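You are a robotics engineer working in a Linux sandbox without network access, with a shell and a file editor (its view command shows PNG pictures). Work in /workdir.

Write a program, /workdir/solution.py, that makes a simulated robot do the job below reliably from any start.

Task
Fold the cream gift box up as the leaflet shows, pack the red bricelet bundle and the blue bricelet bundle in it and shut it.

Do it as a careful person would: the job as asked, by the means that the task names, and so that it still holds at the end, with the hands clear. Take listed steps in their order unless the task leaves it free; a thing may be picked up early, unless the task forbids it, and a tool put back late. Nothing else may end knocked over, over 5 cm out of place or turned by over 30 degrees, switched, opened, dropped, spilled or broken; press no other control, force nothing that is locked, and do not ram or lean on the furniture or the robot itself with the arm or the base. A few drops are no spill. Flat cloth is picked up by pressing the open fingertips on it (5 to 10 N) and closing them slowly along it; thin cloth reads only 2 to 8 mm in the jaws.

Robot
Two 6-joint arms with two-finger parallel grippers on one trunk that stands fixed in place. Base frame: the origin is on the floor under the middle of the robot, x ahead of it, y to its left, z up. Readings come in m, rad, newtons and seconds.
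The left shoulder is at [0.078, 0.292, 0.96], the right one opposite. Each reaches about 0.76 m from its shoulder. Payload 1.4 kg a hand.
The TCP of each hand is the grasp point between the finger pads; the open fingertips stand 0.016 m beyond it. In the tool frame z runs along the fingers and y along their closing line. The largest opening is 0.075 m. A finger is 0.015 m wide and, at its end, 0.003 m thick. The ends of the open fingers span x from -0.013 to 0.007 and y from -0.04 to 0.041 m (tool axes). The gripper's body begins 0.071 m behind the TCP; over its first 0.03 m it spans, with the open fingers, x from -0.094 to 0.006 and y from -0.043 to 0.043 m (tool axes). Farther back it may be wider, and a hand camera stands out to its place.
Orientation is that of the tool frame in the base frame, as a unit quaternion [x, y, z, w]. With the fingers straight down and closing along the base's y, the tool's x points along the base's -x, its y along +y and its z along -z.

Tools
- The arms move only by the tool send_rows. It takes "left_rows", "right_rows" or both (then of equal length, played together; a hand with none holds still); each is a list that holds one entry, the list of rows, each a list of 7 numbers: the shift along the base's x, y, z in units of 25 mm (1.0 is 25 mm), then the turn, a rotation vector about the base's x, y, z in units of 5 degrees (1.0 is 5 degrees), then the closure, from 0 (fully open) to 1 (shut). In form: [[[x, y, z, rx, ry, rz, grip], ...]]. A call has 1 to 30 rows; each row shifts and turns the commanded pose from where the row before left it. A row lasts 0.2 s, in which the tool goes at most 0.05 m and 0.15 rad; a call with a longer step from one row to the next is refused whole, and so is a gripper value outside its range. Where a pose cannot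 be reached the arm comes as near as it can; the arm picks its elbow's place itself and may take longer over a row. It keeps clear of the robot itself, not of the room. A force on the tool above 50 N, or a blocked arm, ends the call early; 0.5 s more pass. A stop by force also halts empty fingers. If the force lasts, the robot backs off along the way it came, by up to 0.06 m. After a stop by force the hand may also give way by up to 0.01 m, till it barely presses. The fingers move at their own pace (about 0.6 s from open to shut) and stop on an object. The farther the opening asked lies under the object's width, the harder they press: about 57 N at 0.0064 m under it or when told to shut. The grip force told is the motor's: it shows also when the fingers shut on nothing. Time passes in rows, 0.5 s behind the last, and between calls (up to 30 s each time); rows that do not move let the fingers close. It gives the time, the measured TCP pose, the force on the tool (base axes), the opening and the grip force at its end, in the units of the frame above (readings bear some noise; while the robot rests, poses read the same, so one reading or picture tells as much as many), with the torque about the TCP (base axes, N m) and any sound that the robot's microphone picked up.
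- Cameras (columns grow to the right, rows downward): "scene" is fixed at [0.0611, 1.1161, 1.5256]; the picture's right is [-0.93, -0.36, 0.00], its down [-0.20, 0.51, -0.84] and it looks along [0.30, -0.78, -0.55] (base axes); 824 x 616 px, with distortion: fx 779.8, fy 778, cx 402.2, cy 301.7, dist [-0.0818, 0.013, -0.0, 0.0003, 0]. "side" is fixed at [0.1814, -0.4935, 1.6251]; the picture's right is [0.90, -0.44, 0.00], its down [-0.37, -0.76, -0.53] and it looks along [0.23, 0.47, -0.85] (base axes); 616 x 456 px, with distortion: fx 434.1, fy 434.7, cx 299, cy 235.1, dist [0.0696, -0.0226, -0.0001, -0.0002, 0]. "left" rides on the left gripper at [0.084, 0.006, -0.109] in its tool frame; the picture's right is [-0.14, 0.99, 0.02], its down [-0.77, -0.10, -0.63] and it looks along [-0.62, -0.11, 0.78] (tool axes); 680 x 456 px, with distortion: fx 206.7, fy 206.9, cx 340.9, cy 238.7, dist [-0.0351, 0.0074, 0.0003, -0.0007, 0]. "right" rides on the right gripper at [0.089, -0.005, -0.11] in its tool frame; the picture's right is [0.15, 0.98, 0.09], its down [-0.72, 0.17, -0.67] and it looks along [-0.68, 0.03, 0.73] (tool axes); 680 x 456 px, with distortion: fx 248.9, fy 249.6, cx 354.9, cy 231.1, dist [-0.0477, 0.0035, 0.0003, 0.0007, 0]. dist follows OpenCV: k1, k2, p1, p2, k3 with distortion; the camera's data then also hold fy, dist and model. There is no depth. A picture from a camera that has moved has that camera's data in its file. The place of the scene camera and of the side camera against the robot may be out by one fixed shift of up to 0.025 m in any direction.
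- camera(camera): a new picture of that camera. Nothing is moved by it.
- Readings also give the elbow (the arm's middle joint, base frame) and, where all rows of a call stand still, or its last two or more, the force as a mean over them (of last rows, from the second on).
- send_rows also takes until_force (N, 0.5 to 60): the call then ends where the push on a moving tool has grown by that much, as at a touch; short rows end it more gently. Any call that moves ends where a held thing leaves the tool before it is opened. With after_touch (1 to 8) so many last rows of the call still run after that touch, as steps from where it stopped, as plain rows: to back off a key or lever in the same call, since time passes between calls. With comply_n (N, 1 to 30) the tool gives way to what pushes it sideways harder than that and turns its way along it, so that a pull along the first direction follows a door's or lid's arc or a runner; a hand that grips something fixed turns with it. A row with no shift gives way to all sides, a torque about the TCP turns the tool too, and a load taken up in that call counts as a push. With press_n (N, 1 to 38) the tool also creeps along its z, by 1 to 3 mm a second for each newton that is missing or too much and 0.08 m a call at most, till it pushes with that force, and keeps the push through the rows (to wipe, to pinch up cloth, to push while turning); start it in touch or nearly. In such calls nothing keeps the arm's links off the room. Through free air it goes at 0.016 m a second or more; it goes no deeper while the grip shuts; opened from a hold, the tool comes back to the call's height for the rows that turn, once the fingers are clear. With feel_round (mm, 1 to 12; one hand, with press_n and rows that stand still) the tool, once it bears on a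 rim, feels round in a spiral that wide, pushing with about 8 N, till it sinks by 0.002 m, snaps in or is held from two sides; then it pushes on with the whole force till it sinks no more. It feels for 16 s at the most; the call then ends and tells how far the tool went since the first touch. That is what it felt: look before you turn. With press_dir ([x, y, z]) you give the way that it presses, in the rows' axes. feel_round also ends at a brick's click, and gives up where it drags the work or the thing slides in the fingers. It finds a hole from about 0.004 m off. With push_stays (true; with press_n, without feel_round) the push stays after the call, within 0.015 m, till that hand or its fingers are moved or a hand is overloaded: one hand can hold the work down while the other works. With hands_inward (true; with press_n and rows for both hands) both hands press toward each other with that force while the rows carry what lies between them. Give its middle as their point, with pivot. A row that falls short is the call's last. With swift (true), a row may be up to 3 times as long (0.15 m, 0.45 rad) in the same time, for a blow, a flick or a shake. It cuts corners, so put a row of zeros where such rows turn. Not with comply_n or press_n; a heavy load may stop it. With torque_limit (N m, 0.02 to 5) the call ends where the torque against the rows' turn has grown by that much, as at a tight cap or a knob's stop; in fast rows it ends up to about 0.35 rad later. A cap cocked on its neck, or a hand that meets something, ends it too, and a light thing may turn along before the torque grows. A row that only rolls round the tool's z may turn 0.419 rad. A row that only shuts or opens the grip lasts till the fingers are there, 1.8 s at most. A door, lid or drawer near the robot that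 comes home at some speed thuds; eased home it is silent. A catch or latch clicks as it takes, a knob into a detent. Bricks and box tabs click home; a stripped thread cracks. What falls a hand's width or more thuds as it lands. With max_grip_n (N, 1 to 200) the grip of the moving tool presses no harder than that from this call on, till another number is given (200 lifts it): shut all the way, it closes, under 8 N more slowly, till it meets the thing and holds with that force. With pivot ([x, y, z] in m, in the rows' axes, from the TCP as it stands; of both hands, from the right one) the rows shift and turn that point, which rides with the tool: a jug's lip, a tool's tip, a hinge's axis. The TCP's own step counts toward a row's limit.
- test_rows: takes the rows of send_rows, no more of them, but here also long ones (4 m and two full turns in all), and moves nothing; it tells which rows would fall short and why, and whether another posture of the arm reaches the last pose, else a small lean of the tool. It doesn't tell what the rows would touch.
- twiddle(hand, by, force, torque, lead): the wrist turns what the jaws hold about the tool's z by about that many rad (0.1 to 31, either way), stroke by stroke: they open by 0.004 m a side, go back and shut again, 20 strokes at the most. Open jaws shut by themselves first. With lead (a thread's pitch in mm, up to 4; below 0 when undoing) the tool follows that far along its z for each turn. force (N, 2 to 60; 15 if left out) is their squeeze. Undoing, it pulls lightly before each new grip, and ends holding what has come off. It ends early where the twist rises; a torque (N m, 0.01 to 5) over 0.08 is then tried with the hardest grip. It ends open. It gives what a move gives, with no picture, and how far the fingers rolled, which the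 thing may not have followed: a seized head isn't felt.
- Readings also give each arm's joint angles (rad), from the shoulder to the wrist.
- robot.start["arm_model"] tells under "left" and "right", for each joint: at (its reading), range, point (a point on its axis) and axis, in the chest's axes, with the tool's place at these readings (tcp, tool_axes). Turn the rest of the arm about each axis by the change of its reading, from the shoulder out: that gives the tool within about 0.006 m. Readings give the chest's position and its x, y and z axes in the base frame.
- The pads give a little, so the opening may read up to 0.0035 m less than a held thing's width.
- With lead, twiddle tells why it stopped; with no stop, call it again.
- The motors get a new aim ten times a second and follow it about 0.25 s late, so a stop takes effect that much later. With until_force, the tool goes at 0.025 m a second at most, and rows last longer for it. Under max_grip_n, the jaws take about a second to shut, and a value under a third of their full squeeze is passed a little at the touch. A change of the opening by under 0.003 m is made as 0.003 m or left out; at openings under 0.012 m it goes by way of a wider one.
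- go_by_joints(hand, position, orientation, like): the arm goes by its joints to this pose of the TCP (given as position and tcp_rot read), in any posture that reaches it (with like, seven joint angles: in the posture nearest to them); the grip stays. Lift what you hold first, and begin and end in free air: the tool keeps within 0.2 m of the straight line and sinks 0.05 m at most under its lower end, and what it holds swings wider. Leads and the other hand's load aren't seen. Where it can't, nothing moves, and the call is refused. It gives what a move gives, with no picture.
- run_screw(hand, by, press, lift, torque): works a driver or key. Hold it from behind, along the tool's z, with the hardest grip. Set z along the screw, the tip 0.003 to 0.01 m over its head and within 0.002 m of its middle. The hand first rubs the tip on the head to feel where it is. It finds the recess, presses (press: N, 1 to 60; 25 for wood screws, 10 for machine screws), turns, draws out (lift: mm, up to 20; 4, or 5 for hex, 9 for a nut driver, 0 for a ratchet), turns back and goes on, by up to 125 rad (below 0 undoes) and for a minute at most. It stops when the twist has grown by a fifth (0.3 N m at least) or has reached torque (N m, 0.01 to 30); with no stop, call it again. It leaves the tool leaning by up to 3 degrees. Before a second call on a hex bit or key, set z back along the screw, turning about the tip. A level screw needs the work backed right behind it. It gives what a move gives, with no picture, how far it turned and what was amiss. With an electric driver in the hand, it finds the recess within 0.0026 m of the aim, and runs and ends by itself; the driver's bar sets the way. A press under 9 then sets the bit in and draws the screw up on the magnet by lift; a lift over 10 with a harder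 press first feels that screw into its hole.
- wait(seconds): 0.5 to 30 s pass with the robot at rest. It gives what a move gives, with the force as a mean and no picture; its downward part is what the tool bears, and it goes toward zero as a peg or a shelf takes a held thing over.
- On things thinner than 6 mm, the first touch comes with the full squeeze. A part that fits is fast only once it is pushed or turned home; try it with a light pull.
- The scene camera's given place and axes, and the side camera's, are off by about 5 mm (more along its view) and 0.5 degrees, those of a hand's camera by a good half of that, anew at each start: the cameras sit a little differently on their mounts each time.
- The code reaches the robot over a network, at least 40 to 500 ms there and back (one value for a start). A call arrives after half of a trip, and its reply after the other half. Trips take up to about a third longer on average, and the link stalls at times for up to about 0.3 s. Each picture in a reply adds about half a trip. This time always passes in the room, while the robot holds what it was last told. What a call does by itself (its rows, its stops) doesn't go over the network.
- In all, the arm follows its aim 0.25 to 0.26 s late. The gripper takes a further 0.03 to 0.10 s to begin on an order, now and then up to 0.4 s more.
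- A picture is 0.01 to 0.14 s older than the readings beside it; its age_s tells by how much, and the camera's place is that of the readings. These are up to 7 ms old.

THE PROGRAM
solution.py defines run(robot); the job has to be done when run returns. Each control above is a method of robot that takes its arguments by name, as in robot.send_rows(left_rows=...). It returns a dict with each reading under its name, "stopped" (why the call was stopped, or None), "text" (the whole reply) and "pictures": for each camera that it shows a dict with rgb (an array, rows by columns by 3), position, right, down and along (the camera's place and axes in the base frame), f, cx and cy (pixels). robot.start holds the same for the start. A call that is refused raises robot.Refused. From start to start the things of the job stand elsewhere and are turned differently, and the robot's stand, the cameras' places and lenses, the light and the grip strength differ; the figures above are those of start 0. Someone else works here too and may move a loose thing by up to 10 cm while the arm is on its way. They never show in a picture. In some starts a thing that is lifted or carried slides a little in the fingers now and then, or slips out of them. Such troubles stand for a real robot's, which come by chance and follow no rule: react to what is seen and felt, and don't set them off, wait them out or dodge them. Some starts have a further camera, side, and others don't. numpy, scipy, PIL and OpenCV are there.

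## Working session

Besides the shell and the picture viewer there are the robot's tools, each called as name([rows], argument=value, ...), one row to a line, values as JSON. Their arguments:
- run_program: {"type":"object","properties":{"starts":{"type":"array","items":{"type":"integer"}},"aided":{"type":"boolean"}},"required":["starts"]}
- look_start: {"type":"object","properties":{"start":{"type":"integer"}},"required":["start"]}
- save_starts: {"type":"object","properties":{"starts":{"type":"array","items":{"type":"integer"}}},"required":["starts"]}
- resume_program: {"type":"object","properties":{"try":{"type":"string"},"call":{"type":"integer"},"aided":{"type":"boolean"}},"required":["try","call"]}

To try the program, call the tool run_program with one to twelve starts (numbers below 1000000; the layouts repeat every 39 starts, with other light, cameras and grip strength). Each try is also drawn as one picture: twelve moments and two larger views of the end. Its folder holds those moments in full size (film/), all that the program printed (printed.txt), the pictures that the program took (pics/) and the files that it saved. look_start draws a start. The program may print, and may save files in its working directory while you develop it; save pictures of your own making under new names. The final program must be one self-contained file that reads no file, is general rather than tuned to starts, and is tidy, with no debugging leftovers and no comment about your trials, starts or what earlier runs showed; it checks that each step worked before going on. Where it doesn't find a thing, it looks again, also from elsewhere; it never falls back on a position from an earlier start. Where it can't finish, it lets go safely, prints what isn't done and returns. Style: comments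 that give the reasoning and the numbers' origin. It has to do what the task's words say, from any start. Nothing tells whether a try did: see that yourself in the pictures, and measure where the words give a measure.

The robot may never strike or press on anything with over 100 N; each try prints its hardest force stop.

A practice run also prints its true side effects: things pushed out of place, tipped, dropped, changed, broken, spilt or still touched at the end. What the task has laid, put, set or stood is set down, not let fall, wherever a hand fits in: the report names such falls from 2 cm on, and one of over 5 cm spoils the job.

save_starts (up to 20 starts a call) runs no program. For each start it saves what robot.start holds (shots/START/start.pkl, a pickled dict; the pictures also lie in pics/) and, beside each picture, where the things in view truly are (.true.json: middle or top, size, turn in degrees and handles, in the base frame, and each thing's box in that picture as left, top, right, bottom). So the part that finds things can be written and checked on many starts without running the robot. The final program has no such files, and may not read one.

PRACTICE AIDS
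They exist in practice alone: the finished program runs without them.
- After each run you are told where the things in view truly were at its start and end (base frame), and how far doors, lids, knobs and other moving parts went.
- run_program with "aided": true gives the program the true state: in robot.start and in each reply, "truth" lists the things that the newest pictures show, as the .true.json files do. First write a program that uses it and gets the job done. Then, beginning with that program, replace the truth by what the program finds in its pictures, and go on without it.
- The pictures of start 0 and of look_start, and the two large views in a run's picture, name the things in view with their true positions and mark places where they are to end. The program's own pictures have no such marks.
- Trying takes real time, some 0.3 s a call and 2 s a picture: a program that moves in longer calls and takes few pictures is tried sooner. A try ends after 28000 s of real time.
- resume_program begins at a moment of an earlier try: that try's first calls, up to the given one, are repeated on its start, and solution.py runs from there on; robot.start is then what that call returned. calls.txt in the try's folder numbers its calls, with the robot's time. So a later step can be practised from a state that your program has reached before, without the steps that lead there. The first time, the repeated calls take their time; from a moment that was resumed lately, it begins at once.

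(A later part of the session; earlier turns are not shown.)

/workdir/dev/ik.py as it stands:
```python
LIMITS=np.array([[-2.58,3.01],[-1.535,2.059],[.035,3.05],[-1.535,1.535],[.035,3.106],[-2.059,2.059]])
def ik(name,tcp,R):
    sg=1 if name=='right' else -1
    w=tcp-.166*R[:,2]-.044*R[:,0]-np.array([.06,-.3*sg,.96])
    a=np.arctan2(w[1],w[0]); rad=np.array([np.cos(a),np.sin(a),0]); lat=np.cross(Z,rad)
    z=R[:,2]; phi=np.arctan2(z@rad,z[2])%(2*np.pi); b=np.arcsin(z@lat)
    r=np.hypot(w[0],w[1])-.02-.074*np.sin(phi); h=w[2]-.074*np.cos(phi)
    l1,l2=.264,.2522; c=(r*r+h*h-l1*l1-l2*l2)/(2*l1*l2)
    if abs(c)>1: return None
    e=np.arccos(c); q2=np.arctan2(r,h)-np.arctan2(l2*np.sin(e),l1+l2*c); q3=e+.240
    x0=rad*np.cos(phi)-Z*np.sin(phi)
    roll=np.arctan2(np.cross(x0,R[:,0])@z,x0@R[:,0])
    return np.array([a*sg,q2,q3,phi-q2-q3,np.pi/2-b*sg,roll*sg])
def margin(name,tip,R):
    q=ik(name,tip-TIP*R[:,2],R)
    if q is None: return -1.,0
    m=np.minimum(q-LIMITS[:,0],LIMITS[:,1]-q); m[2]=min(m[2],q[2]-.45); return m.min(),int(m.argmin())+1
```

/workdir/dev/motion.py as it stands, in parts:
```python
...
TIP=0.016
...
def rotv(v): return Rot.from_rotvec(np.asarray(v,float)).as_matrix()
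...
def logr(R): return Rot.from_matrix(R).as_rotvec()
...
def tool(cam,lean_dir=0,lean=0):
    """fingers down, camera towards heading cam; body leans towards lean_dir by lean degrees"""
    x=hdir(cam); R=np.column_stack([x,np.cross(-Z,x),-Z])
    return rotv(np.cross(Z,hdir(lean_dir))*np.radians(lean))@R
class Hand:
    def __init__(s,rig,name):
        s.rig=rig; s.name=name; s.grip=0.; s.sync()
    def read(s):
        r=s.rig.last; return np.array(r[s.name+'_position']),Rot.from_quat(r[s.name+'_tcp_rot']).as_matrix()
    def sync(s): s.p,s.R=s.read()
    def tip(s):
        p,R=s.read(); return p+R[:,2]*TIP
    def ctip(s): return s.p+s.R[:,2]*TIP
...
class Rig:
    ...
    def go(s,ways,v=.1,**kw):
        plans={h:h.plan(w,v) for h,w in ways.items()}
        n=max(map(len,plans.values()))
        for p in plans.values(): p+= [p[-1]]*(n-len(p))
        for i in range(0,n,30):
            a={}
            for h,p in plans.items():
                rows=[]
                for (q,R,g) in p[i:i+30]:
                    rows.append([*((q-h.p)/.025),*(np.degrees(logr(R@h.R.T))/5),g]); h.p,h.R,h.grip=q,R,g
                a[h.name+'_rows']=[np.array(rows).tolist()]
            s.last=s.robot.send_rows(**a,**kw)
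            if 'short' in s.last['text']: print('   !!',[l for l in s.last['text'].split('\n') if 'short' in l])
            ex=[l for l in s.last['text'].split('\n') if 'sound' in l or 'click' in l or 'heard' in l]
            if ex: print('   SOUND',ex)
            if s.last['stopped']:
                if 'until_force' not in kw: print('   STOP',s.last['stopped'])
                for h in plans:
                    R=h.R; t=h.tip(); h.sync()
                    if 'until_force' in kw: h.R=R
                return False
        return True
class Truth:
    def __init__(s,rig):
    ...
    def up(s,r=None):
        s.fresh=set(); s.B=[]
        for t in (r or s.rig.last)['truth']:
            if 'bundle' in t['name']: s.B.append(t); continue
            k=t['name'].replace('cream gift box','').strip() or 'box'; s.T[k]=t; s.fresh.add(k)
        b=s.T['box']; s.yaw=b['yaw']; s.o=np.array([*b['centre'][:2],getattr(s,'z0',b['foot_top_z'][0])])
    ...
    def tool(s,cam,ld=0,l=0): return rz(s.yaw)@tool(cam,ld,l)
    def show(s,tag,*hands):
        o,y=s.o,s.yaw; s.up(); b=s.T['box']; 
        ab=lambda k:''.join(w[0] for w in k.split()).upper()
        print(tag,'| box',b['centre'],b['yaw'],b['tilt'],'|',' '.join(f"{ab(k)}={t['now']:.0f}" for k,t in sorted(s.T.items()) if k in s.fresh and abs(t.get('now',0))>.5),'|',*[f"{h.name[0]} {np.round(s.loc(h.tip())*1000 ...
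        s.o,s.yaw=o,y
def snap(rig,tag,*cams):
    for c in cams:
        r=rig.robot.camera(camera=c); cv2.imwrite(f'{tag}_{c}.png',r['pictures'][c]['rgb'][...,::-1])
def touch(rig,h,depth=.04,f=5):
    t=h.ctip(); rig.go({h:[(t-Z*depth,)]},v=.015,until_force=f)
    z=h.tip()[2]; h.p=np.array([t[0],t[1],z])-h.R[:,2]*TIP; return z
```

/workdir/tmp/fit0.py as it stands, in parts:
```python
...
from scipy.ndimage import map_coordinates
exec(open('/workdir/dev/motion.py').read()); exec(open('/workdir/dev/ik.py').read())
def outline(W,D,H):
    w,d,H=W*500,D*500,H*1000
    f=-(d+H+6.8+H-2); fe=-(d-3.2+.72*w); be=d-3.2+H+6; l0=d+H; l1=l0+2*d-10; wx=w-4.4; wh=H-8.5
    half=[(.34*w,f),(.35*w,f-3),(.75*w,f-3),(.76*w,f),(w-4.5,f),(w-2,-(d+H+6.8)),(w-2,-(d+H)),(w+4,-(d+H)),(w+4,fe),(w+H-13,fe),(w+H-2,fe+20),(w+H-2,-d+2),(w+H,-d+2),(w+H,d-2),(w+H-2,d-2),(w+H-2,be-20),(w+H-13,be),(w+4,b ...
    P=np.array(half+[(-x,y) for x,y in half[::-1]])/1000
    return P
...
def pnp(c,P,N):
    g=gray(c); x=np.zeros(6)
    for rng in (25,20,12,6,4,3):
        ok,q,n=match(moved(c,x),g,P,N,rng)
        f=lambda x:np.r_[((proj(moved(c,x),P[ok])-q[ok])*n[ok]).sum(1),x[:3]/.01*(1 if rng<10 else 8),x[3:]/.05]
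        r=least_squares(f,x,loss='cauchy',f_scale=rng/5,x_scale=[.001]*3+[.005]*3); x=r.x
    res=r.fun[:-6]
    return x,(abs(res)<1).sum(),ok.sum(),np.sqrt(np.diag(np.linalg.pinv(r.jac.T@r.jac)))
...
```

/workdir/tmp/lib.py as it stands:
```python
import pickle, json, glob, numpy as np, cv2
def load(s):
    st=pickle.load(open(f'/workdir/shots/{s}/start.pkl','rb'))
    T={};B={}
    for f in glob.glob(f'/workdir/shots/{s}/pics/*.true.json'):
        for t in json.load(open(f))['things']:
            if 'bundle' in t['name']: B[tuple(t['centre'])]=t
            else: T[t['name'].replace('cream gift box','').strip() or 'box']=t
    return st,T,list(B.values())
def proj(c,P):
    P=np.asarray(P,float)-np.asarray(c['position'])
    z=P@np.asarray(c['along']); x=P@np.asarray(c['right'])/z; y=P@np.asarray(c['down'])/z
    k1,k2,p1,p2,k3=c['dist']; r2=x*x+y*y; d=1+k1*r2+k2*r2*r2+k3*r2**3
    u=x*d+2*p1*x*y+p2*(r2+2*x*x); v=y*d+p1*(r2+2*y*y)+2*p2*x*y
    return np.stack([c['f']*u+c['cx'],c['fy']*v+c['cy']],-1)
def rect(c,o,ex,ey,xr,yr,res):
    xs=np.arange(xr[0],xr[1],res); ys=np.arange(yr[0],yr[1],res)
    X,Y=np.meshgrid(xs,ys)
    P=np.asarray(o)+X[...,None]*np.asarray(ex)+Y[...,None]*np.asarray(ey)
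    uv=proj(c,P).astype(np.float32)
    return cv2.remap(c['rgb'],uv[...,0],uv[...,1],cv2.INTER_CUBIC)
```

View /workdir/tmp/m.png

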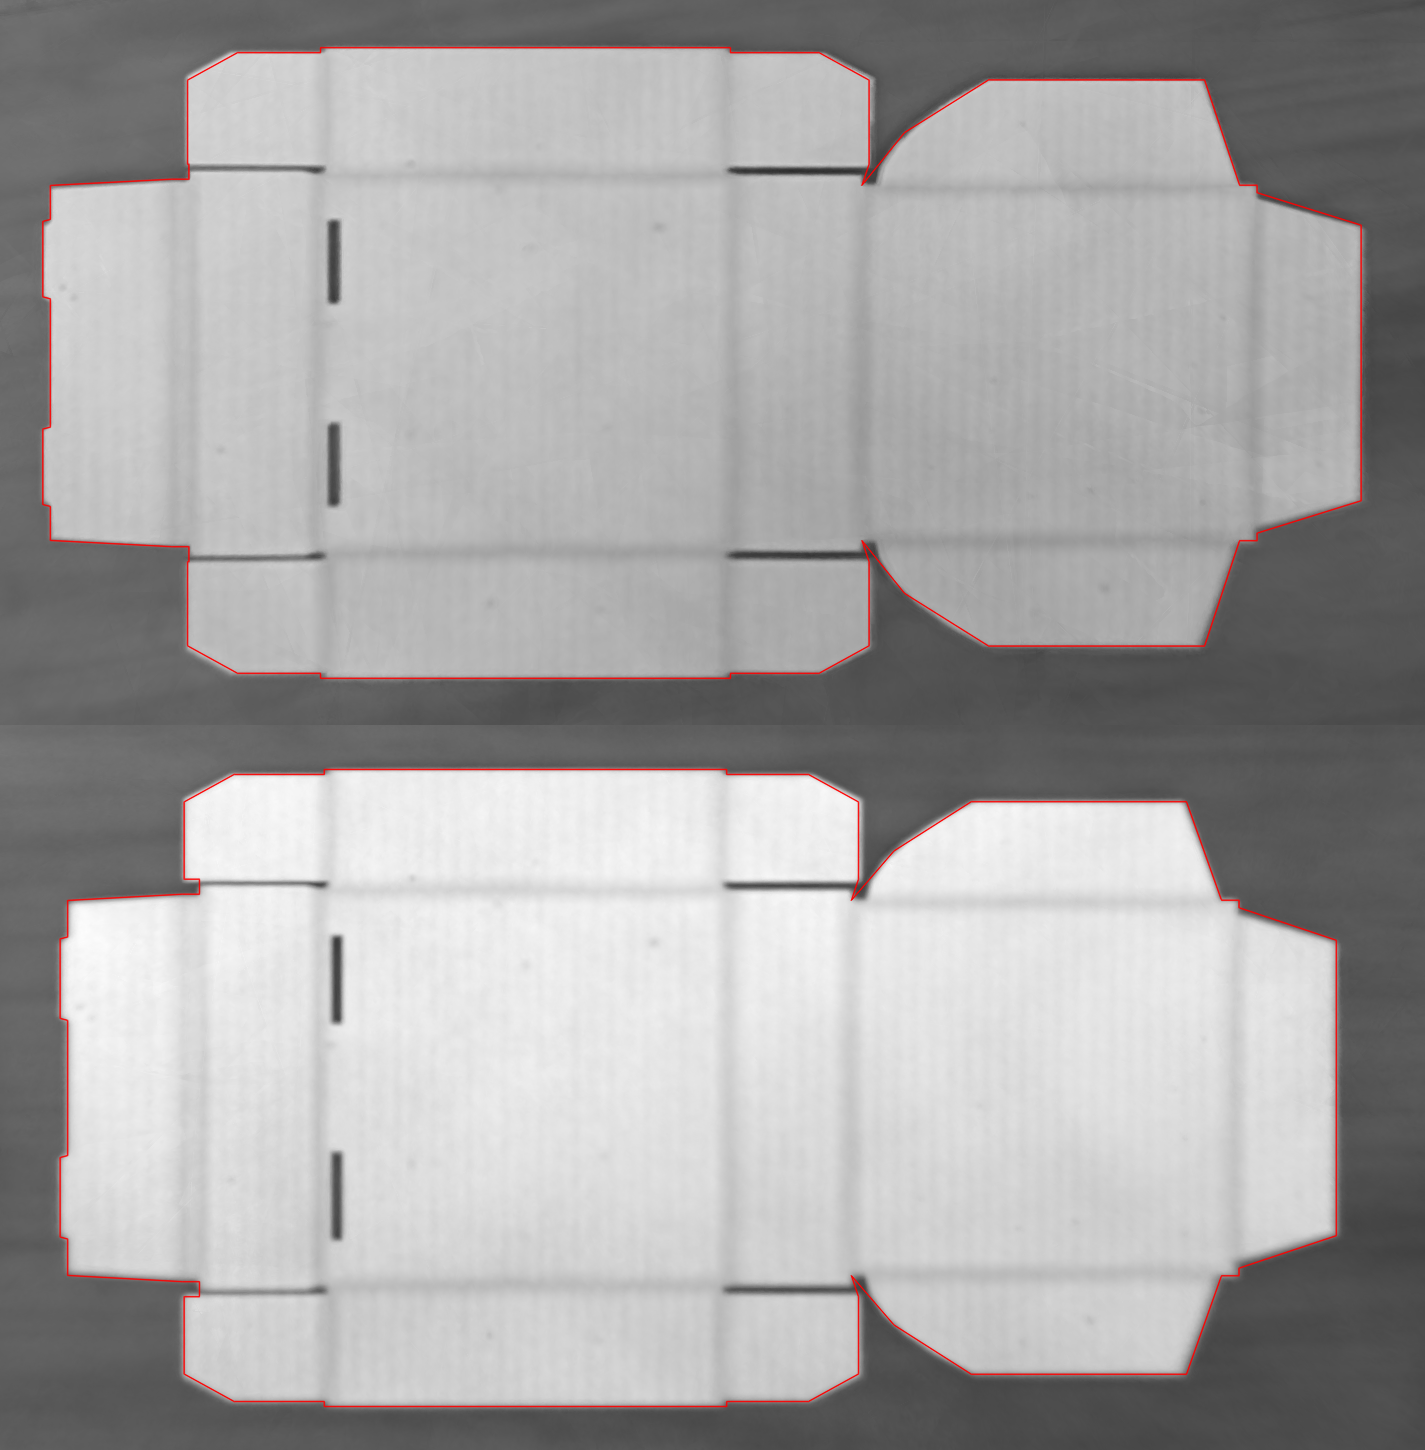

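```bash
cd /workdir; cat > tmp/err.py <<'E'
from fit0 import *
np.set_printoptions(precision=2,suppress=True,linewidth=200)
def chain(name,q):
    sg=1 if name=='right' else -1
    a=q[0]*sg; rad=np.array([np.cos(a),np.sin(a),0]); lat=np.cross(Z,rad); u=lambda t:rad*np.sin(t)+Z*np.cos(t)
    p1=np.array([.06,-.3*sg,.96]); p2=p1+.02*rad; p3=p2+.264*u(q[1]); p4=p3+.2522*u(q[1]+q[2]-.24); phi=q[1]+q[2]+q[3]; p5=p4+.074*u(phi)
    b=(np.pi/2-q[4])*sg; z=u(phi)*np.cos(b)+lat*np.sin(b); x0=u(phi+np.pi/2)
    return np.array([p1,p2,p3,p4,p5,p5]),np.array([Z,lat,lat,lat,x0,z])
def grav(P,A):
    cm=[(P[1]+P[2])/2,(P[2]+P[3])/2,(P[3]+P[4])/2,P[4]+A[5]*.06]; m=[1.5,1.0,.45,1.0]; first=[1,2,3,4]
    return np.array([sum(mi*9.81*np.cross(c-P[j],-Z)@A[j] for c,mi,f in zip(cm,m,first) if f>=j) for j in range(6)])
if __name__=='__main__':
 for s in (9,33,10):
  res=pickle.load(open(f'/workdir/tmp/pnp{s}.pkl','rb'))
  for cam,c,r,x,n,m,sd in res[:2]: print(cam,x[:3]*1000,np.degrees(x[3:]))
  for h in('left','right'):
    S=[]
    for cam,c,r,x,n,m,sd in res:
        if cam!=h or n<75 or n<.8*m: continue
        p=np.array(r[h+'_position']); R=Rot.from_quat(r[h+'_tcp_rot']).as_matrix(); q=np.delete(r[h+'_joint angles'],2)
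        tip=p+R[:,2]*TIP; dt=x[:3]+(rotv(x[3:])-np.eye(3))@(tip-c['position'])
        P,A=chain(h,q); J=np.r_[np.cross(A,tip-P).T,A.T]
        S.append((np.r_[dt,x[3:]],J,R,grav(P,A),q))
    E=np.array([e[0] for e in S]); k=np.r_[[1000]*3,[57.3]*3]
    print(s,h,len(S),'mean',E.mean(0)*k,'sd',E.std(0)*k)
    w=np.r_[[1000]*3,[200]*3]
    for nm,fn in dict(off=lambda e,J,R,g,q:J,off_he=lambda e,J,R,g,q:np.c_[J,np.kron(np.eye(2),R)],off_he_g=lambda e,J,R,g,q:np.c_[J,np.kron(np.eye(2),R),(J*g)[:,1:5]],full=lambda e,J,R,g,q:np.c_[J,np.kron(np.eye(2),R),(J*g)[:,1:5],(J*np.tanh(g/.05))[:,3:5]]).items():
        M=np.vstack([fn(*e)*w[:,None] for e in S]); y=(E*w).ravel(); n=M.shape[1]
        a=np.linalg.lstsq(np.vstack([M,np.eye(n)*30]),np.r_[y,np.zeros(n)],rcond=None)[0]; rr=(y-M@a).reshape(-1,6)/w
        print('    ',nm,rr.std(0)*k, np.degrees(a) if nm=='full' else '')
    if s==33:
        for e,J,R,g,q in S: print('      ',np.degrees(np.linalg.solve(J,e)),g[1:5],q[3:])
E
cd tmp; python3 err.py
```

```text
scene [-23.92  -0.06 -24.06] [ 0.31 -0.78 -0.47]
side [-27.04   3.39  -0.56] [ 0.85 -0.88  0.18]
9 left 26 mean [ -2.86 -12.93  -3.24  -3.89  -3.51   0.51] sd [2.86 3.45 5.91 0.65 0.73 0.37]
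     off [2.15 4.85 4.31 0.38 0.46 0.29] 
     off_he [2.02 4.35 4.05 0.41 0.47 0.3 ] 
     off_he_g [1.68 3.5  1.63 0.65 0.51 0.27] 
     full [1.7  3.5  1.64 0.65 0.5  0.27] [-1.16 -6.75  5.06 -7.21  0.86 -0.82 -0.16  0.04  0.27  0.08 -0.31 -0.88  0.33  0.16  0.85  2.52 -0.12  0.08]
9 right 17 mean [ 2.55 -3.19 -5.3  -0.64  1.94  1.66] sd [2.95 3.6  2.66 0.62 0.67 0.28]
     off [2.77 3.73 2.05 0.31 0.44 0.25] 
     off_he [2.27 3.68 2.11 0.32 0.37 0.24] 
     off_he_g [2.08 3.3  1.27 0.44 0.41 0.22] 
     full [2.01 3.14 1.23 0.43 0.44 0.23] [-0.2   4.28 -3.59  2.2   0.2  -1.26  0.09 -0.11 -0.14 -0.47  0.04 -0.74 -0.14  0.16 -0.6  -3.99  0.37  0.25]
scene [ 10.18 -12.26 -15.56] [ 0.23  0.99 -0.11]
side [ 15.79 -11.4  -17.69] [ 0.29  0.18 -0.04]
33 left 28 mean [ 3.58 10.21 -0.61  2.52  1.67  0.83] sd [3.72 4.09 2.34 0.51 0.81 0.3 ]
     off [3.15 3.99 1.63 0.34 0.41 0.23] 
     off_he [2.12 2.93 1.51 0.24 0.37 0.21] 
     off_he_g [1.44 2.79 1.16 0.31 0.39 0.21] 
     full [1.6  2.64 1.06 0.28 0.37 0.21] [ 0.72  2.32 -3.14  4.   -1.07  0.14 -0.01  0.23  0.07 -0.18  0.14 -0.18 -0.07  0.03  0.69 -2.1   0.28  0.37]
       [ 0.48  1.01 -2.2   4.09 -1.89 -0.35] [ 9.76  4.93  0.59 -0.26] [ 0.44  1.06 -0.07]
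       [ 1.06  1.84 -2.44  3.4  -0.96  0.68] [ 7.98  4.52 -0.09 -0.13] [1.09 1.35 0.55]
       [ 1.25  0.33 -0.38  2.88 -0.89  0.5 ] [10.56  4.87  0.35  0.11] [0.73 1.76 1.32]
       [ 0.8   1.82 -3.    4.12 -0.5   0.13] [ 8.96  4.68 -0.06  0.05] [1.18 1.66 1.62]
       [ 0.38  1.83 -3.16  4.98 -0.61 -0.01] [10.08  4.23  0.04 -0.3 ] [0.79 1.03 1.41]
       [ 1.23  0.63 -0.84  3.38 -0.69  0.42] [10.1   5.14  0.38 -0.09] [0.9  1.41 1.24]
       [ 1.27  1.08 -1.37  3.31 -1.27  0.37] [ 9.44  5.01  0.26 -0.  ] [0.97 1.57 0.69]
       [ 1.14  0.4  -0.72  2.69 -1.16  0.41] [11.39  5.15  0.41  0.27] [0.84 2.08 0.09]
       [ 0.86  3.46 -5.83  5.98 -1.15  0.22] [ 9.86  5.06  0.35 -0.21] [ 0.87  1.2  -0.8 ]
       [ 1.36  1.32 -2.54  3.66 -1.57  0.1 ] [10.55  4.66  0.03 -0.21] [ 1.03  1.21 -1.42]
       [ 0.42  2.74 -4.64  5.05 -1.18 -0.16] [ 7.85  4.07  0.13 -0.21] [ 0.63  1.21 -1.75]
       [ 1.22  2.05 -3.81  4.62 -0.5   0.39] [8.92 4.58 0.4  0.1 ] [ 0.53  1.74 -1.56]
       [ 0.54  3.32 -6.16  5.84 -0.79 -0.13] [11.3   5.02  0.33  0.02] [ 0.87  1.61 -1.27]
       [ 1.12  2.89 -4.14  4.85 -1.31  0.78] [ 6.59  4.1   0.18 -0.23] [ 0.58  1.16 -0.85]
       [ 1.6   1.43 -2.54  3.19 -1.49  0.69] [ 8.77  4.46 -0.19  0.23] [1.2  1.97 0.24]
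       [ 0.87  0.99 -0.97  2.91 -0.68  0.28] [6.11 5.13 0.7  0.06] [0.43 1.7  0.72]
       [ 1.23  0.86 -1.85  3.64 -0.93  0.43] [10.69  4.83  0.    0.07] [1.33 1.69 1.33]
       [ 0.36  2.16 -3.87  5.31 -0.78  0.17] [11.09  4.51 -0.05 -0.33] [1.03 0.96 1.39]
       [ 1.04  0.95 -2.02  3.78 -0.78  0.32] [11.04  4.76 -0.02  0.  ] [1.21 1.57 1.59]
       [ 0.92  1.34 -2.32  4.05 -0.59  0.32] [10.52  4.93  0.12  0.  ] [1.2  1.58 1.26]
       [ 1.51  1.21 -1.58  3.45 -1.46  0.72] [ 9.45  4.75  0.15 -0.05] [0.92 1.49 0.63]
       [ 0.96  3.26 -6.16  6.33 -1.55  0.49] [12.04  4.95  0.14 -0.19] [ 1.15  1.24 -0.14]
       [ 1.09  2.29 -3.68  4.7  -1.34  0.2 ] [ 9.03  5.16  0.51 -0.1 ] [ 0.71  1.38 -0.76]
       [ 0.22  3.04 -5.26  4.44 -1.39 -0.49] [ 9.92  4.66 -0.1  -0.02] [ 1.23  1.54 -1.3 ]
       [ 0.67  2.57 -3.93  3.77 -1.1  -0.25] [ 8.99  4.55 -0.01  0.18] [ 1.    1.88 -1.46]
       [ 0.54  2.62 -4.36  4.64 -1.38 -0.03] [ 8.65  4.56  0.1  -0.07] [ 0.87  1.45 -1.63]
       [ 1.31  4.13 -6.99  5.67 -1.02  0.51] [10.13  4.73 -0.07  0.05] [ 1.29  1.65 -1.2 ]
       [ 0.22  2.35 -4.54  5.07 -1.33 -0.3 ] [10.    4.61  0.25 -0.18] [ 0.71  1.26 -0.76]
33 right 27 mean [-4.3  -2.68 -4.99  1.87  1.54 -1.58] sd [1.4  3.65 3.01 0.44 0.78 0.67]
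     off [1.42 2.28 1.71 0.21 0.58 0.25] 
     off_he [1.49 1.58 1.53 0.22 0.41 0.26] 
     off_he_g [1.45 1.48 1.48 0.2  0.31 0.26] 
     full [1.43 1.52 1.46 0.19 0.3  0.27] [-0.87 -2.03  2.07 -1.63 -2.24  0.7   0.05  0.1   0.01 -0.43 -0.11  0.41  0.11  0.07  0.44  0.31  0.07  0.11]
       [-0.7  -0.91  2.76 -1.73 -2.67  1.85] [11.26  4.51 -0.13 -0.35] [1.14 2.21 0.28]
       [-1.25 -1.31  3.09 -1.98 -2.4   1.02] [10.15  4.66 -0.12  0.13] [ 1.28  1.34 -0.79]
       [-0.97 -1.26  3.65 -2.12 -2.49  0.99] [10.57  5.08  0.41 -0.16] [ 0.79  1.85 -1.21]
       [-0.87 -1.34  3.11 -2.01 -2.26  1.21] [10.98  4.56 -0.12 -0.09] [ 1.16  1.73 -1.53]
       [-1.47 -1.06  3.52 -2.49 -2.83  1.09] [10.69  4.39 -0.17  0.02] [ 1.11  1.54 -1.61]
       [-0.98 -1.97  4.95 -2.54 -2.39  0.62] [11.75  5.29  0.47  0.12] [ 0.95  1.35 -1.32]
       [-1.13 -0.55  1.52 -0.57 -2.99  0.6 ] [9.22 5.07 0.54 0.06] [ 0.61  1.45 -0.72]
       [-1.01 -0.8   1.74 -0.91 -2.62  1.23] [9.36 4.81 0.21 0.01] [0.88 1.55 0.01]
       [-0.98 -0.11  0.78 -0.13 -2.84  0.67] [10.45  5.05  0.68  0.15] [0.4  1.27 0.68]
       [-0.83 -0.75  2.52 -1.85 -2.01  1.22] [10.55  5.08  0.36  0.03] [0.88 1.52 1.6 ]
       [-0.47 -1.94  4.3  -3.5  -1.92  1.4 ] [9.38 4.73 0.02 0.02] [1.11 1.54 1.58]
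       [-0.22 -1.63  3.13 -3.02 -1.89  1.82] [ 7.52  4.58 -0.1   0.03] [1.16 1.52 1.2 ]
       [-0.76 -1.54  3.71 -2.59 -2.53  1.45] [ 9.81  4.89  0.09 -0.15] [1.17 1.83 0.78]
       [-0.88 -0.74  1.37 -0.62 -2.55  1.11] [9.34 4.75 0.06 0.22] [ 1.06  1.19 -0.18]
       [-1.06 -0.9   2.46 -1.13 -2.69  1.18] [ 9.5   4.92  0.16 -0.02] [ 1.07  1.6  -0.69]
       [-0.63 -0.28  1.2  -0.36 -2.53  1.39] [ 8.47  4.58  0.04 -0.19] [ 0.95  1.91 -1.12]
       [-1.34 -0.89  2.75 -1.51 -2.68  0.65] [10.26  4.94  0.52 -0.07] [ 0.56  1.7  -1.6 ]
       [-0.66 -0.78  2.03 -1.08 -2.31  1.16] [ 7.82  4.84  0.18 -0.05] [ 0.95  1.66 -1.55]
       [-1.08 -2.58  6.06 -3.34 -2.33  0.7 ] [12.1   4.77 -0.05  0.11] [ 1.33  1.38 -1.33]
       [-1.19 -0.92  2.94 -1.38 -2.95  0.76] [10.97  5.35  0.55 -0.01] [ 0.85  1.59 -0.67]
       [-0.81 -0.35  1.59 -0.71 -3.02  1.03] [12.02  4.93  0.16 -0.18] [1.08 1.88 0.13]
       [-0.42 -0.99  2.15 -1.42 -2.28  1.41] [ 9.77  4.95  0.2  -0.01] [1.02 1.59 0.73]
       [-0.83 -1.19  3.58 -3.01 -2.5   0.56] [10.12  4.78  0.61 -0.25] [0.36 2.07 1.37]
       [-0.3  -1.7   3.66 -3.14 -1.74  1.48] [ 8.04  4.71  0.03 -0.01] [1.06 1.58 1.59]
       [-0.7  -2.21  4.86 -3.09 -2.02  1.03] [11.33  5.43  0.63 -0.03] [0.79 1.63 1.62]
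       [-0.61 -1.33  3.7  -3.07 -2.18  1.44] [10.28  4.63 -0.06 -0.11] [1.14 1.75 1.32]
       [-0.45 -1.25  3.25 -2.06 -2.27  1.62] [11.45  4.88  0.06 -0.03] [1.28 1.62 0.67]
scene [  6.7   13.55 -15.76] [ 0.16  0.02 -0.31]
side [  4.96  15.56 -28.21] [-0.04 -0.39 -0.01]
10 left 27 mean [ 2.22 -2.61 -8.46 -1.17  0.18 -0.02] sd [3.64 4.32 2.37 0.47 0.61 0.4 ]
     off [3.75 4.31 1.87 0.44 0.57 0.31] 
     off_he [1.43 2.03 1.56 0.25 0.46 0.27] 
     off_he_g [1.47 1.8  1.53 0.22 0.44 0.27] 
     full [1.48 1.77 1.53 0.21 0.43 0.26] [ 0.34 -0.53 -0.45 -0.7   1.2   0.11 -0.3  -0.04  0.47 -0.   -0.65  0.05  0.04  0.2   0.35  1.21  0.13 -0.15]
10 right 28 mean [-1.91  0.84 -6.16  0.04 -0.58  1.91] sd [3.05 2.8  1.59 0.42 0.69 0.22]
     off [2.35 2.97 1.52 0.15 0.46 0.21] 
     off_he [1.47 1.53 1.23 0.16 0.43 0.21] 
     off_he_g [1.35 1.51 1.18 0.19 0.39 0.21] 
     full [1.35 1.51 1.18 0.19 0.38 0.21] [ 0.26 -0.92  0.03 -1.68 -0.1  -0.95  0.19 -0.04  0.2   0.04  0.17 -0.84  0.03  0.34 -0.2   0.54  0.06 -0.02]
```

```bash
cd /workdir/tmp; cat > err2.py <<'E'
from err import *
k=np.r_[[1000]*3,[57.3]*3]; w=np.r_[[1000]*3,[250]*3]
SS=[]
for s in (9,33,10):
  res=pickle.load(open(f'/workdir/tmp/pnp{s}.pkl','rb'))
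  for h in('left','right'):
    S=[];qp=None
    for cam,c,r,x,n,m,sd in res:
        q=np.delete(r[h+'_joint angles'],2); dq=q-qp if qp is not None else q*0; qp=q
        if cam!=h or n<75 or n<.8*m: continue
        p=np.array(r[h+'_position']); R=Rot.from_quat(r[h+'_tcp_rot']).as_matrix()
        tip=p+R[:,2]*TIP; dt=x[:3]+(rotv(x[3:])-np.eye(3))@(tip-c['position'])
        P,A=chain(h,q); J=np.r_[np.cross(A,tip-P).T,A.T]; Jt=np.r_[np.cross(A,p-P).T,A.T]
        sg=1 if h=='right' else -1
        S.append(dict(e=np.r_[dt,x[3:]],J=J,R=R,g=grav(P,A),q=q,dq=dq*[sg,1,1,1,-sg,sg],tau=Jt.T@np.r_[r[h+'_wrist_force'],r[h+'_wrist_torque']],tip=tip))
    SS.append(S)
F=dict(off=lambda e:e['J'],he=lambda e:np.kron(np.eye(2),e['R']),t=lambda e:np.eye(6)[:,:3],r=lambda e:np.eye(6)[:,3:],g=lambda e:(e['J']*e['g'])[:,1:5],sg=lambda e:(e['J']*np.tanh(e['g']/.05))[:,3:5],dq=lambda e:e['J']*np.tanh(e['dq']/.03),tau=lambda e:e['J']*e['tau'],q=lambda e:e['J']*(e['q']-[0,.7,1.5,.9,1.57,0]))
def run(keys,show=False):
    rr=[];dof=0
    for S in SS:
        M=np.vstack([np.hstack([F[f](e) for f in keys])*w[:,None] for e in S]); y=np.concatenate([e['e']*w for e in S]); n=M.shape[1]
        a=np.linalg.lstsq(np.vstack([M,np.eye(n)*10]),np.r_[y,np.zeros(n)],rcond=None)[0]; rr.append((y-M@a).reshape(-1,6)/w*np.sqrt(len(y)/(len(y)-n)))
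        if show: print('    ',np.degrees(a))
    print(keys,np.vstack(rr).std(0)*k)
if __name__=='__main__':
  for keys in ('t r','t r he','off he','off t he','off t r he','off t he g','off t he sg','off t he dq','off t he tau','off t he q','t r he g','t r he dq','off t he g dq','off t he g sg dq','off t he g sg dq q'): run(keys.split())
E
python3 err2.py
```

```text
['t', 'r'] [3.11 3.76 3.35 0.53 0.74 0.41]
['t', 'r', 'he'] [2.19 2.55 3.1  0.41 0.54 0.39]
['off', 'he'] [2.12 2.99 2.33 0.28 0.45 0.27]
['off', 't', 'he'] [1.69 1.96 1.47 0.28 0.4  0.26]
['off', 't', 'r', 'he'] [1.66 1.77 1.43 0.29 0.41 0.25]
['off', 't', 'he', 'g'] [1.6  1.81 1.38 0.27 0.38 0.26]
['off', 't', 'he', 'sg'] [1.7  1.92 1.47 0.26 0.39 0.26]
['off', 't', 'he', 'dq'] [1.5  1.55 1.47 0.27 0.4  0.22]
['off', 't', 'he', 'tau'] [1.64 1.92 1.46 0.28 0.41 0.26]
['off', 't', 'he', 'q'] [1.52 1.53 1.45 0.25 0.39 0.27]
['t', 'r', 'he', 'g'] [2.07 1.97 2.28 0.28 0.46 0.4 ]
['t', 'r', 'he', 'dq'] [1.96 2.04 3.03 0.4  0.53 0.36]
['off', 't', 'he', 'g', 'dq'] [1.44 1.48 1.35 0.27 0.38 0.22]
['off', 't', 'he', 'g', 'sg', 'dq'] [1.46 1.48 1.35 0.26 0.37 0.22]
['off', 't', 'he', 'g', 'sg', 'dq', 'q'] [1.4  1.42 1.34 0.25 0.37 0.24]
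```

```bash
cd /workdir
cd tmp; python3 - <<'E'
from err2 import *
cal={}
for S,key in zip(SS,[(s,h) for s in (151,159,148) for h in('left','right')]):
    M=np.vstack([np.hstack([F[f](e) for f in ('off','t','r','he')])*w[:,None] for e in S]); y=np.concatenate([e['e']*w for e in S])
    pri=np.r_[[1/.03]*6,[1/.015]*3,[1/.01]*3,[1/.002]*3,[1/.004]*3]*1.5
    a=np.linalg.lstsq(np.vstack([M,np.diag(pri)]),np.r_[y,pri*0],rcond=None)[0]; print(key,np.degrees(a[:6]),a[6:9]*1000,np.degrees(a[9:12]),a[12:15]*1000,np.degrees(a[15:])); cal[key]=np.round(a[:12],5).tolist()
open('../dev/cal.py','w').write('CAL='+repr(cal)+'\n')
E
cd ..; python3 - <<'E'
s=open('dev/motion.py').read()
s=s.replace('''        s.rig=rig; s.name=name; s.grip=0.; s.sync()
    def read(s):
        r=s.rig.last; return np.array(r[s.name+'_position']),Rot.from_quat(r[s.name+'_tcp_rot']).as_matrix()
    def sync(s): s.p,s.R=s.read()
''','''        s.rig=rig; s.name=name; s.grip=0. if rig.last[name+'_gripper_width']>.05 else 1.
        s.cal=np.array(CAL[int(round(rig.last['truth'][0]['size'][0]*1000)),name]); s.sync()
    def err(s,p,R):
        q=ik(s.name,p,R); P,A=chain(s.name,q); return np.cross(A,p-P).T@s.cal[:6]+s.cal[6:9],A.T@s.cal[:6]+s.cal[9:]
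    def toraw(s,p,R):
        q,S=p,R
        for i in range(2):
            d,w=s.err(q,S); q,S=p-d,rotv(-w)@R
        return q,S
    def rawread(s):
        r=s.rig.last; return np.array(r[s.name+'_position']),Rot.from_quat(r[s.name+'_tcp_rot']).as_matrix()
    def read(s):
        p,R=s.rawread(); d,w=s.err(p,R); return p+d,rotv(w)@R
    def sync(s): s.p,s.R=s.read(); s.raw=s.rawread()
''')
s=s.replace('''rows.append([*((q-h.p)/.025),*(np.degrees(logr(R@h.R.T))/5),g]); h.p,h.R,h.grip=q,R,g''','''raw=h.toraw(q,R); rows.append([*((raw[0]-h.raw[0])/.025),*(np.degrees(logr(raw[1]@h.raw[1].T))/5),g]); h.p,h.R,h.grip,h.raw=q,R,g,raw''')
s=s.replace('''                    R=h.R; t=h.tip(); h.sync()
                    if 'until_force' in kw: h.R=R
''','''                    if 'until_force' in kw:
                        z=h.read()[0][2]; h.p=np.array([*h.p[:2],z]); h.raw=h.toraw(h.p,h.R)
                    else: h.sync()
''')
s=s.replace("z=h.tip()[2]; h.p=np.array([t[0],t[1],z])-h.R[:,2]*TIP; return z","return h.tip()[2]")
open('dev/motion.py','w').write(s)
e=open('tmp/err.py').read()
open('dev/ik.py','a').write(e[e.index('def chain'):e.index('def grav')])
E
cat > dev/e3.py <<'E'
def run(robot):
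    import os
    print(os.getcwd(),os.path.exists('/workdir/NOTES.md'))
    rig=Rig(robot); L,R=rig.L,rig.R; T=Truth(rig); W,D,H=T.W,T.D,T.H; print(W,D,H)
    rig.go({L:[(T.P(.04,.0,.15),T.tool(90,45,20),1),(T.P(.04,.0,.02),)],R:[(T.P(-W/2-H-.015,-.2,.15),T.tool(-120),1)]},v=.15)
    print('floor',touch(rig,L)-T.z0); rig.go({L:[(L.ctip()-Z*.02,)]}); T.show('hold',L)
    for lean in (10,22,35):
        T.up(); Rt=T.tool(-90,185,lean)
        rig.go({R:[(T.P(-W/2-H-.012,0,.05),Rt,1),(T.P(-W/2-H-.012,0,.015),)]},v=.15)
        z=touch(rig,R)-T.z0; print('table',z)
        for d in (.002,-.003,-.008):
            rig.go({R:[(T.P(-W/2-H-d,0,z-.003),)]},v=.02); T.show(f'push {d}',R,L)
        r=H-.008
        for a in (10,20,30):
            rig.go({R:[(T.P(-W/2-r*np.cos(np.radians(a)),0,z+r*np.sin(np.radians(a))),)]},v=.02); T.show(f'arc {a}',R,L)
        if T.T['left side']['now']>5: break
    snap(rig,'a','right')
    for a in (40,50,60):
        rig.go({R:[(T.P(-W/2-r*np.cos(np.radians(a)),0,z+r*np.sin(np.radians(a))),)]},v=.02); T.show(f'arc {a}',R,L)
    for x in (-.01,0,.01,.02):
        rig.go({R:[(T.P(-W/2+x,0,.032),)]},v=.02); T.show(f'x {x}',R,L)
        rig.go({R:[(T.P(-W/2-.04,0,.025),)]},v=.05); T.show(f'   rel',R,L)
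    snap(rig,'b','right','scene')
    for i in range(2):
        rig.last=robot.wait(seconds=15); T.show('wait')
E
cat > mk.sh <<'E'
cd /workdir; cat dev/motion.py dev/ik.py dev/cal.py dev/$1.py > solution.py
E
sh mk.sh e3
```

```text
(151, 'left') [ 1.09  0.89  0.34 -5.64  1.14 -0.41] [-22.08  -2.58   3.42] [-0.15 -0.89 -0.83] [-2.05  0.89  0.43] [ 0.22 -0.17 -0.02]
(151, 'right') [ 0.04  1.3   0.62  1.02 -0.37 -1.99] [12.15  1.2   4.61] [ 0.04 -0.65 -0.24] [ 0.71 -0.21 -0.09] [-0.25 -0.   -0.03]
(159, 'left') [-0.34 -0.28  0.69  2.79 -0.94 -0.66] [14.49 -0.64 -2.31] [-0.11 -0.39  0.37] [-0.55  4.32 -3.83] [-0.18  0.15 -0.06]
(159, 'right') [-0.82 -0.26  1.04 -0.5  -2.83  1.3 ] [ 0.51 -2.59 -4.12] [-0.22 -0.65  0.08] [ 1.01  1.09 -2.5 ] [-0.34 -0.08  0.01]
(148, 'left') [ 0.51  0.26 -0.35  0.14  1.39  0.15] [-0.48 -0.3  -4.58] [-0.06 -0.42 -0.14] [-5.09 -0.67  4.  ] [-0.02 -0.55  0.01]
(148, 'right') [ 0.12 -0.32  1.17 -1.03 -0.53 -2.05] [ 0.97  0.62 -1.9 ] [-0.07 -0.57 -0.27] [ 3.34 -0.02  1.58] [ 0.03  0.14 -0.04]
```

run_program(starts=[10], aided=true)

```text
start 10: the program crashed; ended at 0 s after 0 calls; force stops 0; side effects: none; picture: runs/007_start10/film.png
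truly, at the start (base frame, m): cream gift box middle [0.432, -0.009, 0.747], turned 2.0 degrees; bricelet bundle middle [0.614, 0.439, 0.757], turned 29.0 degrees; cream gift box inside top [0.432, -0.007, 0.748], turned 2.0 degrees; bricelet bundle middle [0.417, -0.289, 0.757], turned -173.0 degrees; cream gift box left front ear middle [0.339, -0.126, 0.747], turned to -0.0 degrees (shut 90.0, open 0.0); cream gift box left side middle [0.334, -0.013, 0.747], turned to -0.0 degrees (shut 90.0, open 0.0); cream gift box front wall middle [0.437, -0.123, 0.747], turned to -0.0 degrees (shut 90.0, open 0.0); cream gift box wall top middle [0.438, -0.15, 0.747], turned to -0.0 degrees (shut 90.0, open 0.0); cream gift box inner wall middle [0.439, -0.178, 0.747], turned to 0.0 degrees (shut 90.0, open 0.0); cream gift box left back ear middle [0.329, 0.1, 0.747], turned to 0.0 degrees (shut 90.0, open 0.0); cream gift box right front ear middle [0.535, -0.118, 0.747], turned to -0.0 degrees (shut 90.0, open 0.0); cream gift box lid flap middle [0.419, 0.318, 0.747], turned to 0.0 degrees (shut 90.0, open 0.0); cream gift box right side middle [0.531, -0.005, 0.747], turned to -0.0 degrees (shut 90.0, open 0.0); cream gift box back wall middle [0.428, 0.105, 0.747], turned to -0.0 degrees (shut 90.0, open 0.0); cream gift box left lid wing middle [0.335, 0.213, 0.747], turned to 0.0 degrees (shut 90.0, open 0.0); cream gift box lid middle [0.423, 0.214, 0.747], turned to 0.0 degrees (shut 90.0, open 0.0)
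truly, at the end (base frame, m): cream gift box middle [0.432, -0.009, 0.747], turned 2.0 degrees; bricelet bundle middle [0.614, 0.439, 0.757], turned 29.0 degrees; cream gift box inside top [0.432, -0.007, 0.748], turned 2.0 degrees; bricelet bundle middle [0.417, -0.289, 0.757], turned -173.0 degrees; cream gift box left front ear middle [0.339, -0.126, 0.747], turned to -0.0 degrees (shut 90.0, open 0.0); cream gift box left side middle [0.334, -0.013, 0.747], turned to -0.0 degrees (shut 90.0, open 0.0); cream gift box front wall middle [0.437, -0.123, 0.747], turned to -0.0 degrees (shut 90.0, open 0.0); cream gift box wall top middle [0.438, -0.15, 0.747], turned to -0.0 degrees (shut 90.0, open 0.0); cream gift box inner wall middle [0.439, -0.178, 0.747], turned to 0.0 degrees (shut 90.0, open 0.0); cream gift box left back ear middle [0.329, 0.1, 0.747], turned to 0.0 degrees (shut 90.0, open 0.0); cream gift box right front ear middle [0.535, -0.118, 0.747], turned to -0.0 degrees (shut 90.0, open 0.0); cream gift box lid flap middle [0.419, 0.318, 0.747], turned to 0.0 degrees (shut 90.0, open 0.0); cream gift box right side middle [0.531, -0.005, 0.747], turned to -0.0 degrees (shut 90.0, open 0.0); cream gift box back wall middle [0.428, 0.105, 0.747], turned to -0.0 degrees (shut 90.0, open 0.0); cream gift box left lid wing middle [0.335, 0.213, 0.747], turned to 0.0 degrees (shut 90.0, open 0.0); cream gift box lid middle [0.423, 0.214, 0.747], turned to 0.0 degrees (shut 90.0, open 0.0)
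truly, parts that move: cream gift box left front ear turns from 90 (shut) to 0 (open) degrees: -0 at the start, -0 to -0 on the way, -0 at the end; cream gift box left side turns from 90 (shut) to 0 (open) degrees: -0 at the start, -0 to -0 on the way, -0 at the end; cream gift box front wall turns from 90 (shut) to 0 (open) degrees: -0 at the start, -0 to -0 on the way, -0 at the end; cream gift box wall top turns from 90 (shut) to 0 (open) degrees: -0 at the start, -0 to -0 on the way, -0 at the end; cream gift box inner wall turns from 90 (shut) to 0 (open) degrees: 0 at the start, 0 to 0 on the way, 0 at the end; cream gift box left back ear turns from 90 (shut) to 0 (open) degrees: 0 at the start, 0 to 0 on the way, 0 at the end; cream gift box right front ear turns from 90 (shut) to 0 (open) degrees: -0 at the start, -0 to -0 on the way, -0 at the end; cream gift box lid flap turns from 90 (shut) to 0 (open) degrees: 0 at the start, 0 to 0 on the way, 0 at the end
/workdir/runs/007_start10 True
0.148 0.179 0.04904081630532223
Traceback (most recent call last):
  File "solution.py", line 123, in run
    rig.go({L:[(T.P(.04,.0,.15),T.tool(90,45,20),1),(T.P(.04,.0,.02),)],R:[(T.P(-W/2-H-.015,-.2,.15),T.tool(-120),1)]},v=.15)
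    ~~~~~~^^^^^^^^^^^^^^^^^^^^^^^^^^^^^^^^^^^^^^^^^^^^^^^^^^^^^^^^^^^^^^^^^^^^^^^^^^^^^^^^^^^^^^^^^^^^^^^^^^^^^^^^^^^^^^^^^^^
  File "solution.py", line 55, in go
    raw=h.toraw(q,R); rows.append([*((raw[0]-h.raw[0])/.025),*(np.degrees(logr(raw[1]@h.raw[1].T))/5),g]); h.p,h.R,h.grip,h.raw=q,R,g,raw
  File "solution.py", line 22, in toraw
    d,w=s.err(q,S); q,S=p-d,rotv(-w)@R
        ~~~~~^^^^^
  File "solution.py", line 18, in err
    q=ik(s.name,p,R); P,A=chain(s.name,q); return np.cross(A,p-P).T@s.cal[:6]+s.cal[6:9],A.T@s.cal[:6]+s.cal[9:]
                          ~~~~~^^^^^^^^^^
  File "solution.py", line 114, in chain
    a=q[0]*sg; rad=np.array([np.cos(a),np.sin(a),0]); lat=np.cross(Z,rad); u=lambda t:rad*np.sin(t)+Z*np.cos(t)
      ~^^^
TypeError: 'NoneType' object is not subscriptable
```

```bash
cd /workdir
cd tmp; python3 - <<'E'
from lib import *
ims=[]
for s in range(39):
    st,T,B=load(s); z=T['box']['centre'][2]; o=[]
    for c in('scene','side'):
        o.append(rect(st['pictures'][c],[0,0,z],[0,-1,0],[-1,0,0],(-.65,.65),(-.9,0),.004).astype(float))
    sat=[(a.max(2)-a.min(2))/(a.max(2)+5) for a in o]
    im=np.where((sat[0]+.1*(o[0].max(2)>0)>sat[1])[...,None],o[0],o[1]); im=(255*(im/255)**.7).astype(np.uint8)[...,::-1].copy()
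    for y in(.3,-.3): cv2.circle(im,(int((.65-y)/.004),int(.84/.004)),int(.53/.004),(0,255,0),1)
    for x in(.2,.4,.6): cv2.line(im,(0,int((.9-x)/.004)),(20,int((.9-x)/.004)),(255,255,0),1)
    cv2.putText(im,str(s),(5,20),0,0.7,(0,255,255),2); ims.append(im)
ims+=[ims[0]*0]*3
cv2.imwrite('m.png',np.vstack([np.hstack(ims[i*6:i*6+6]) for i in range(7)]))
E
```

```text
(no output)
```

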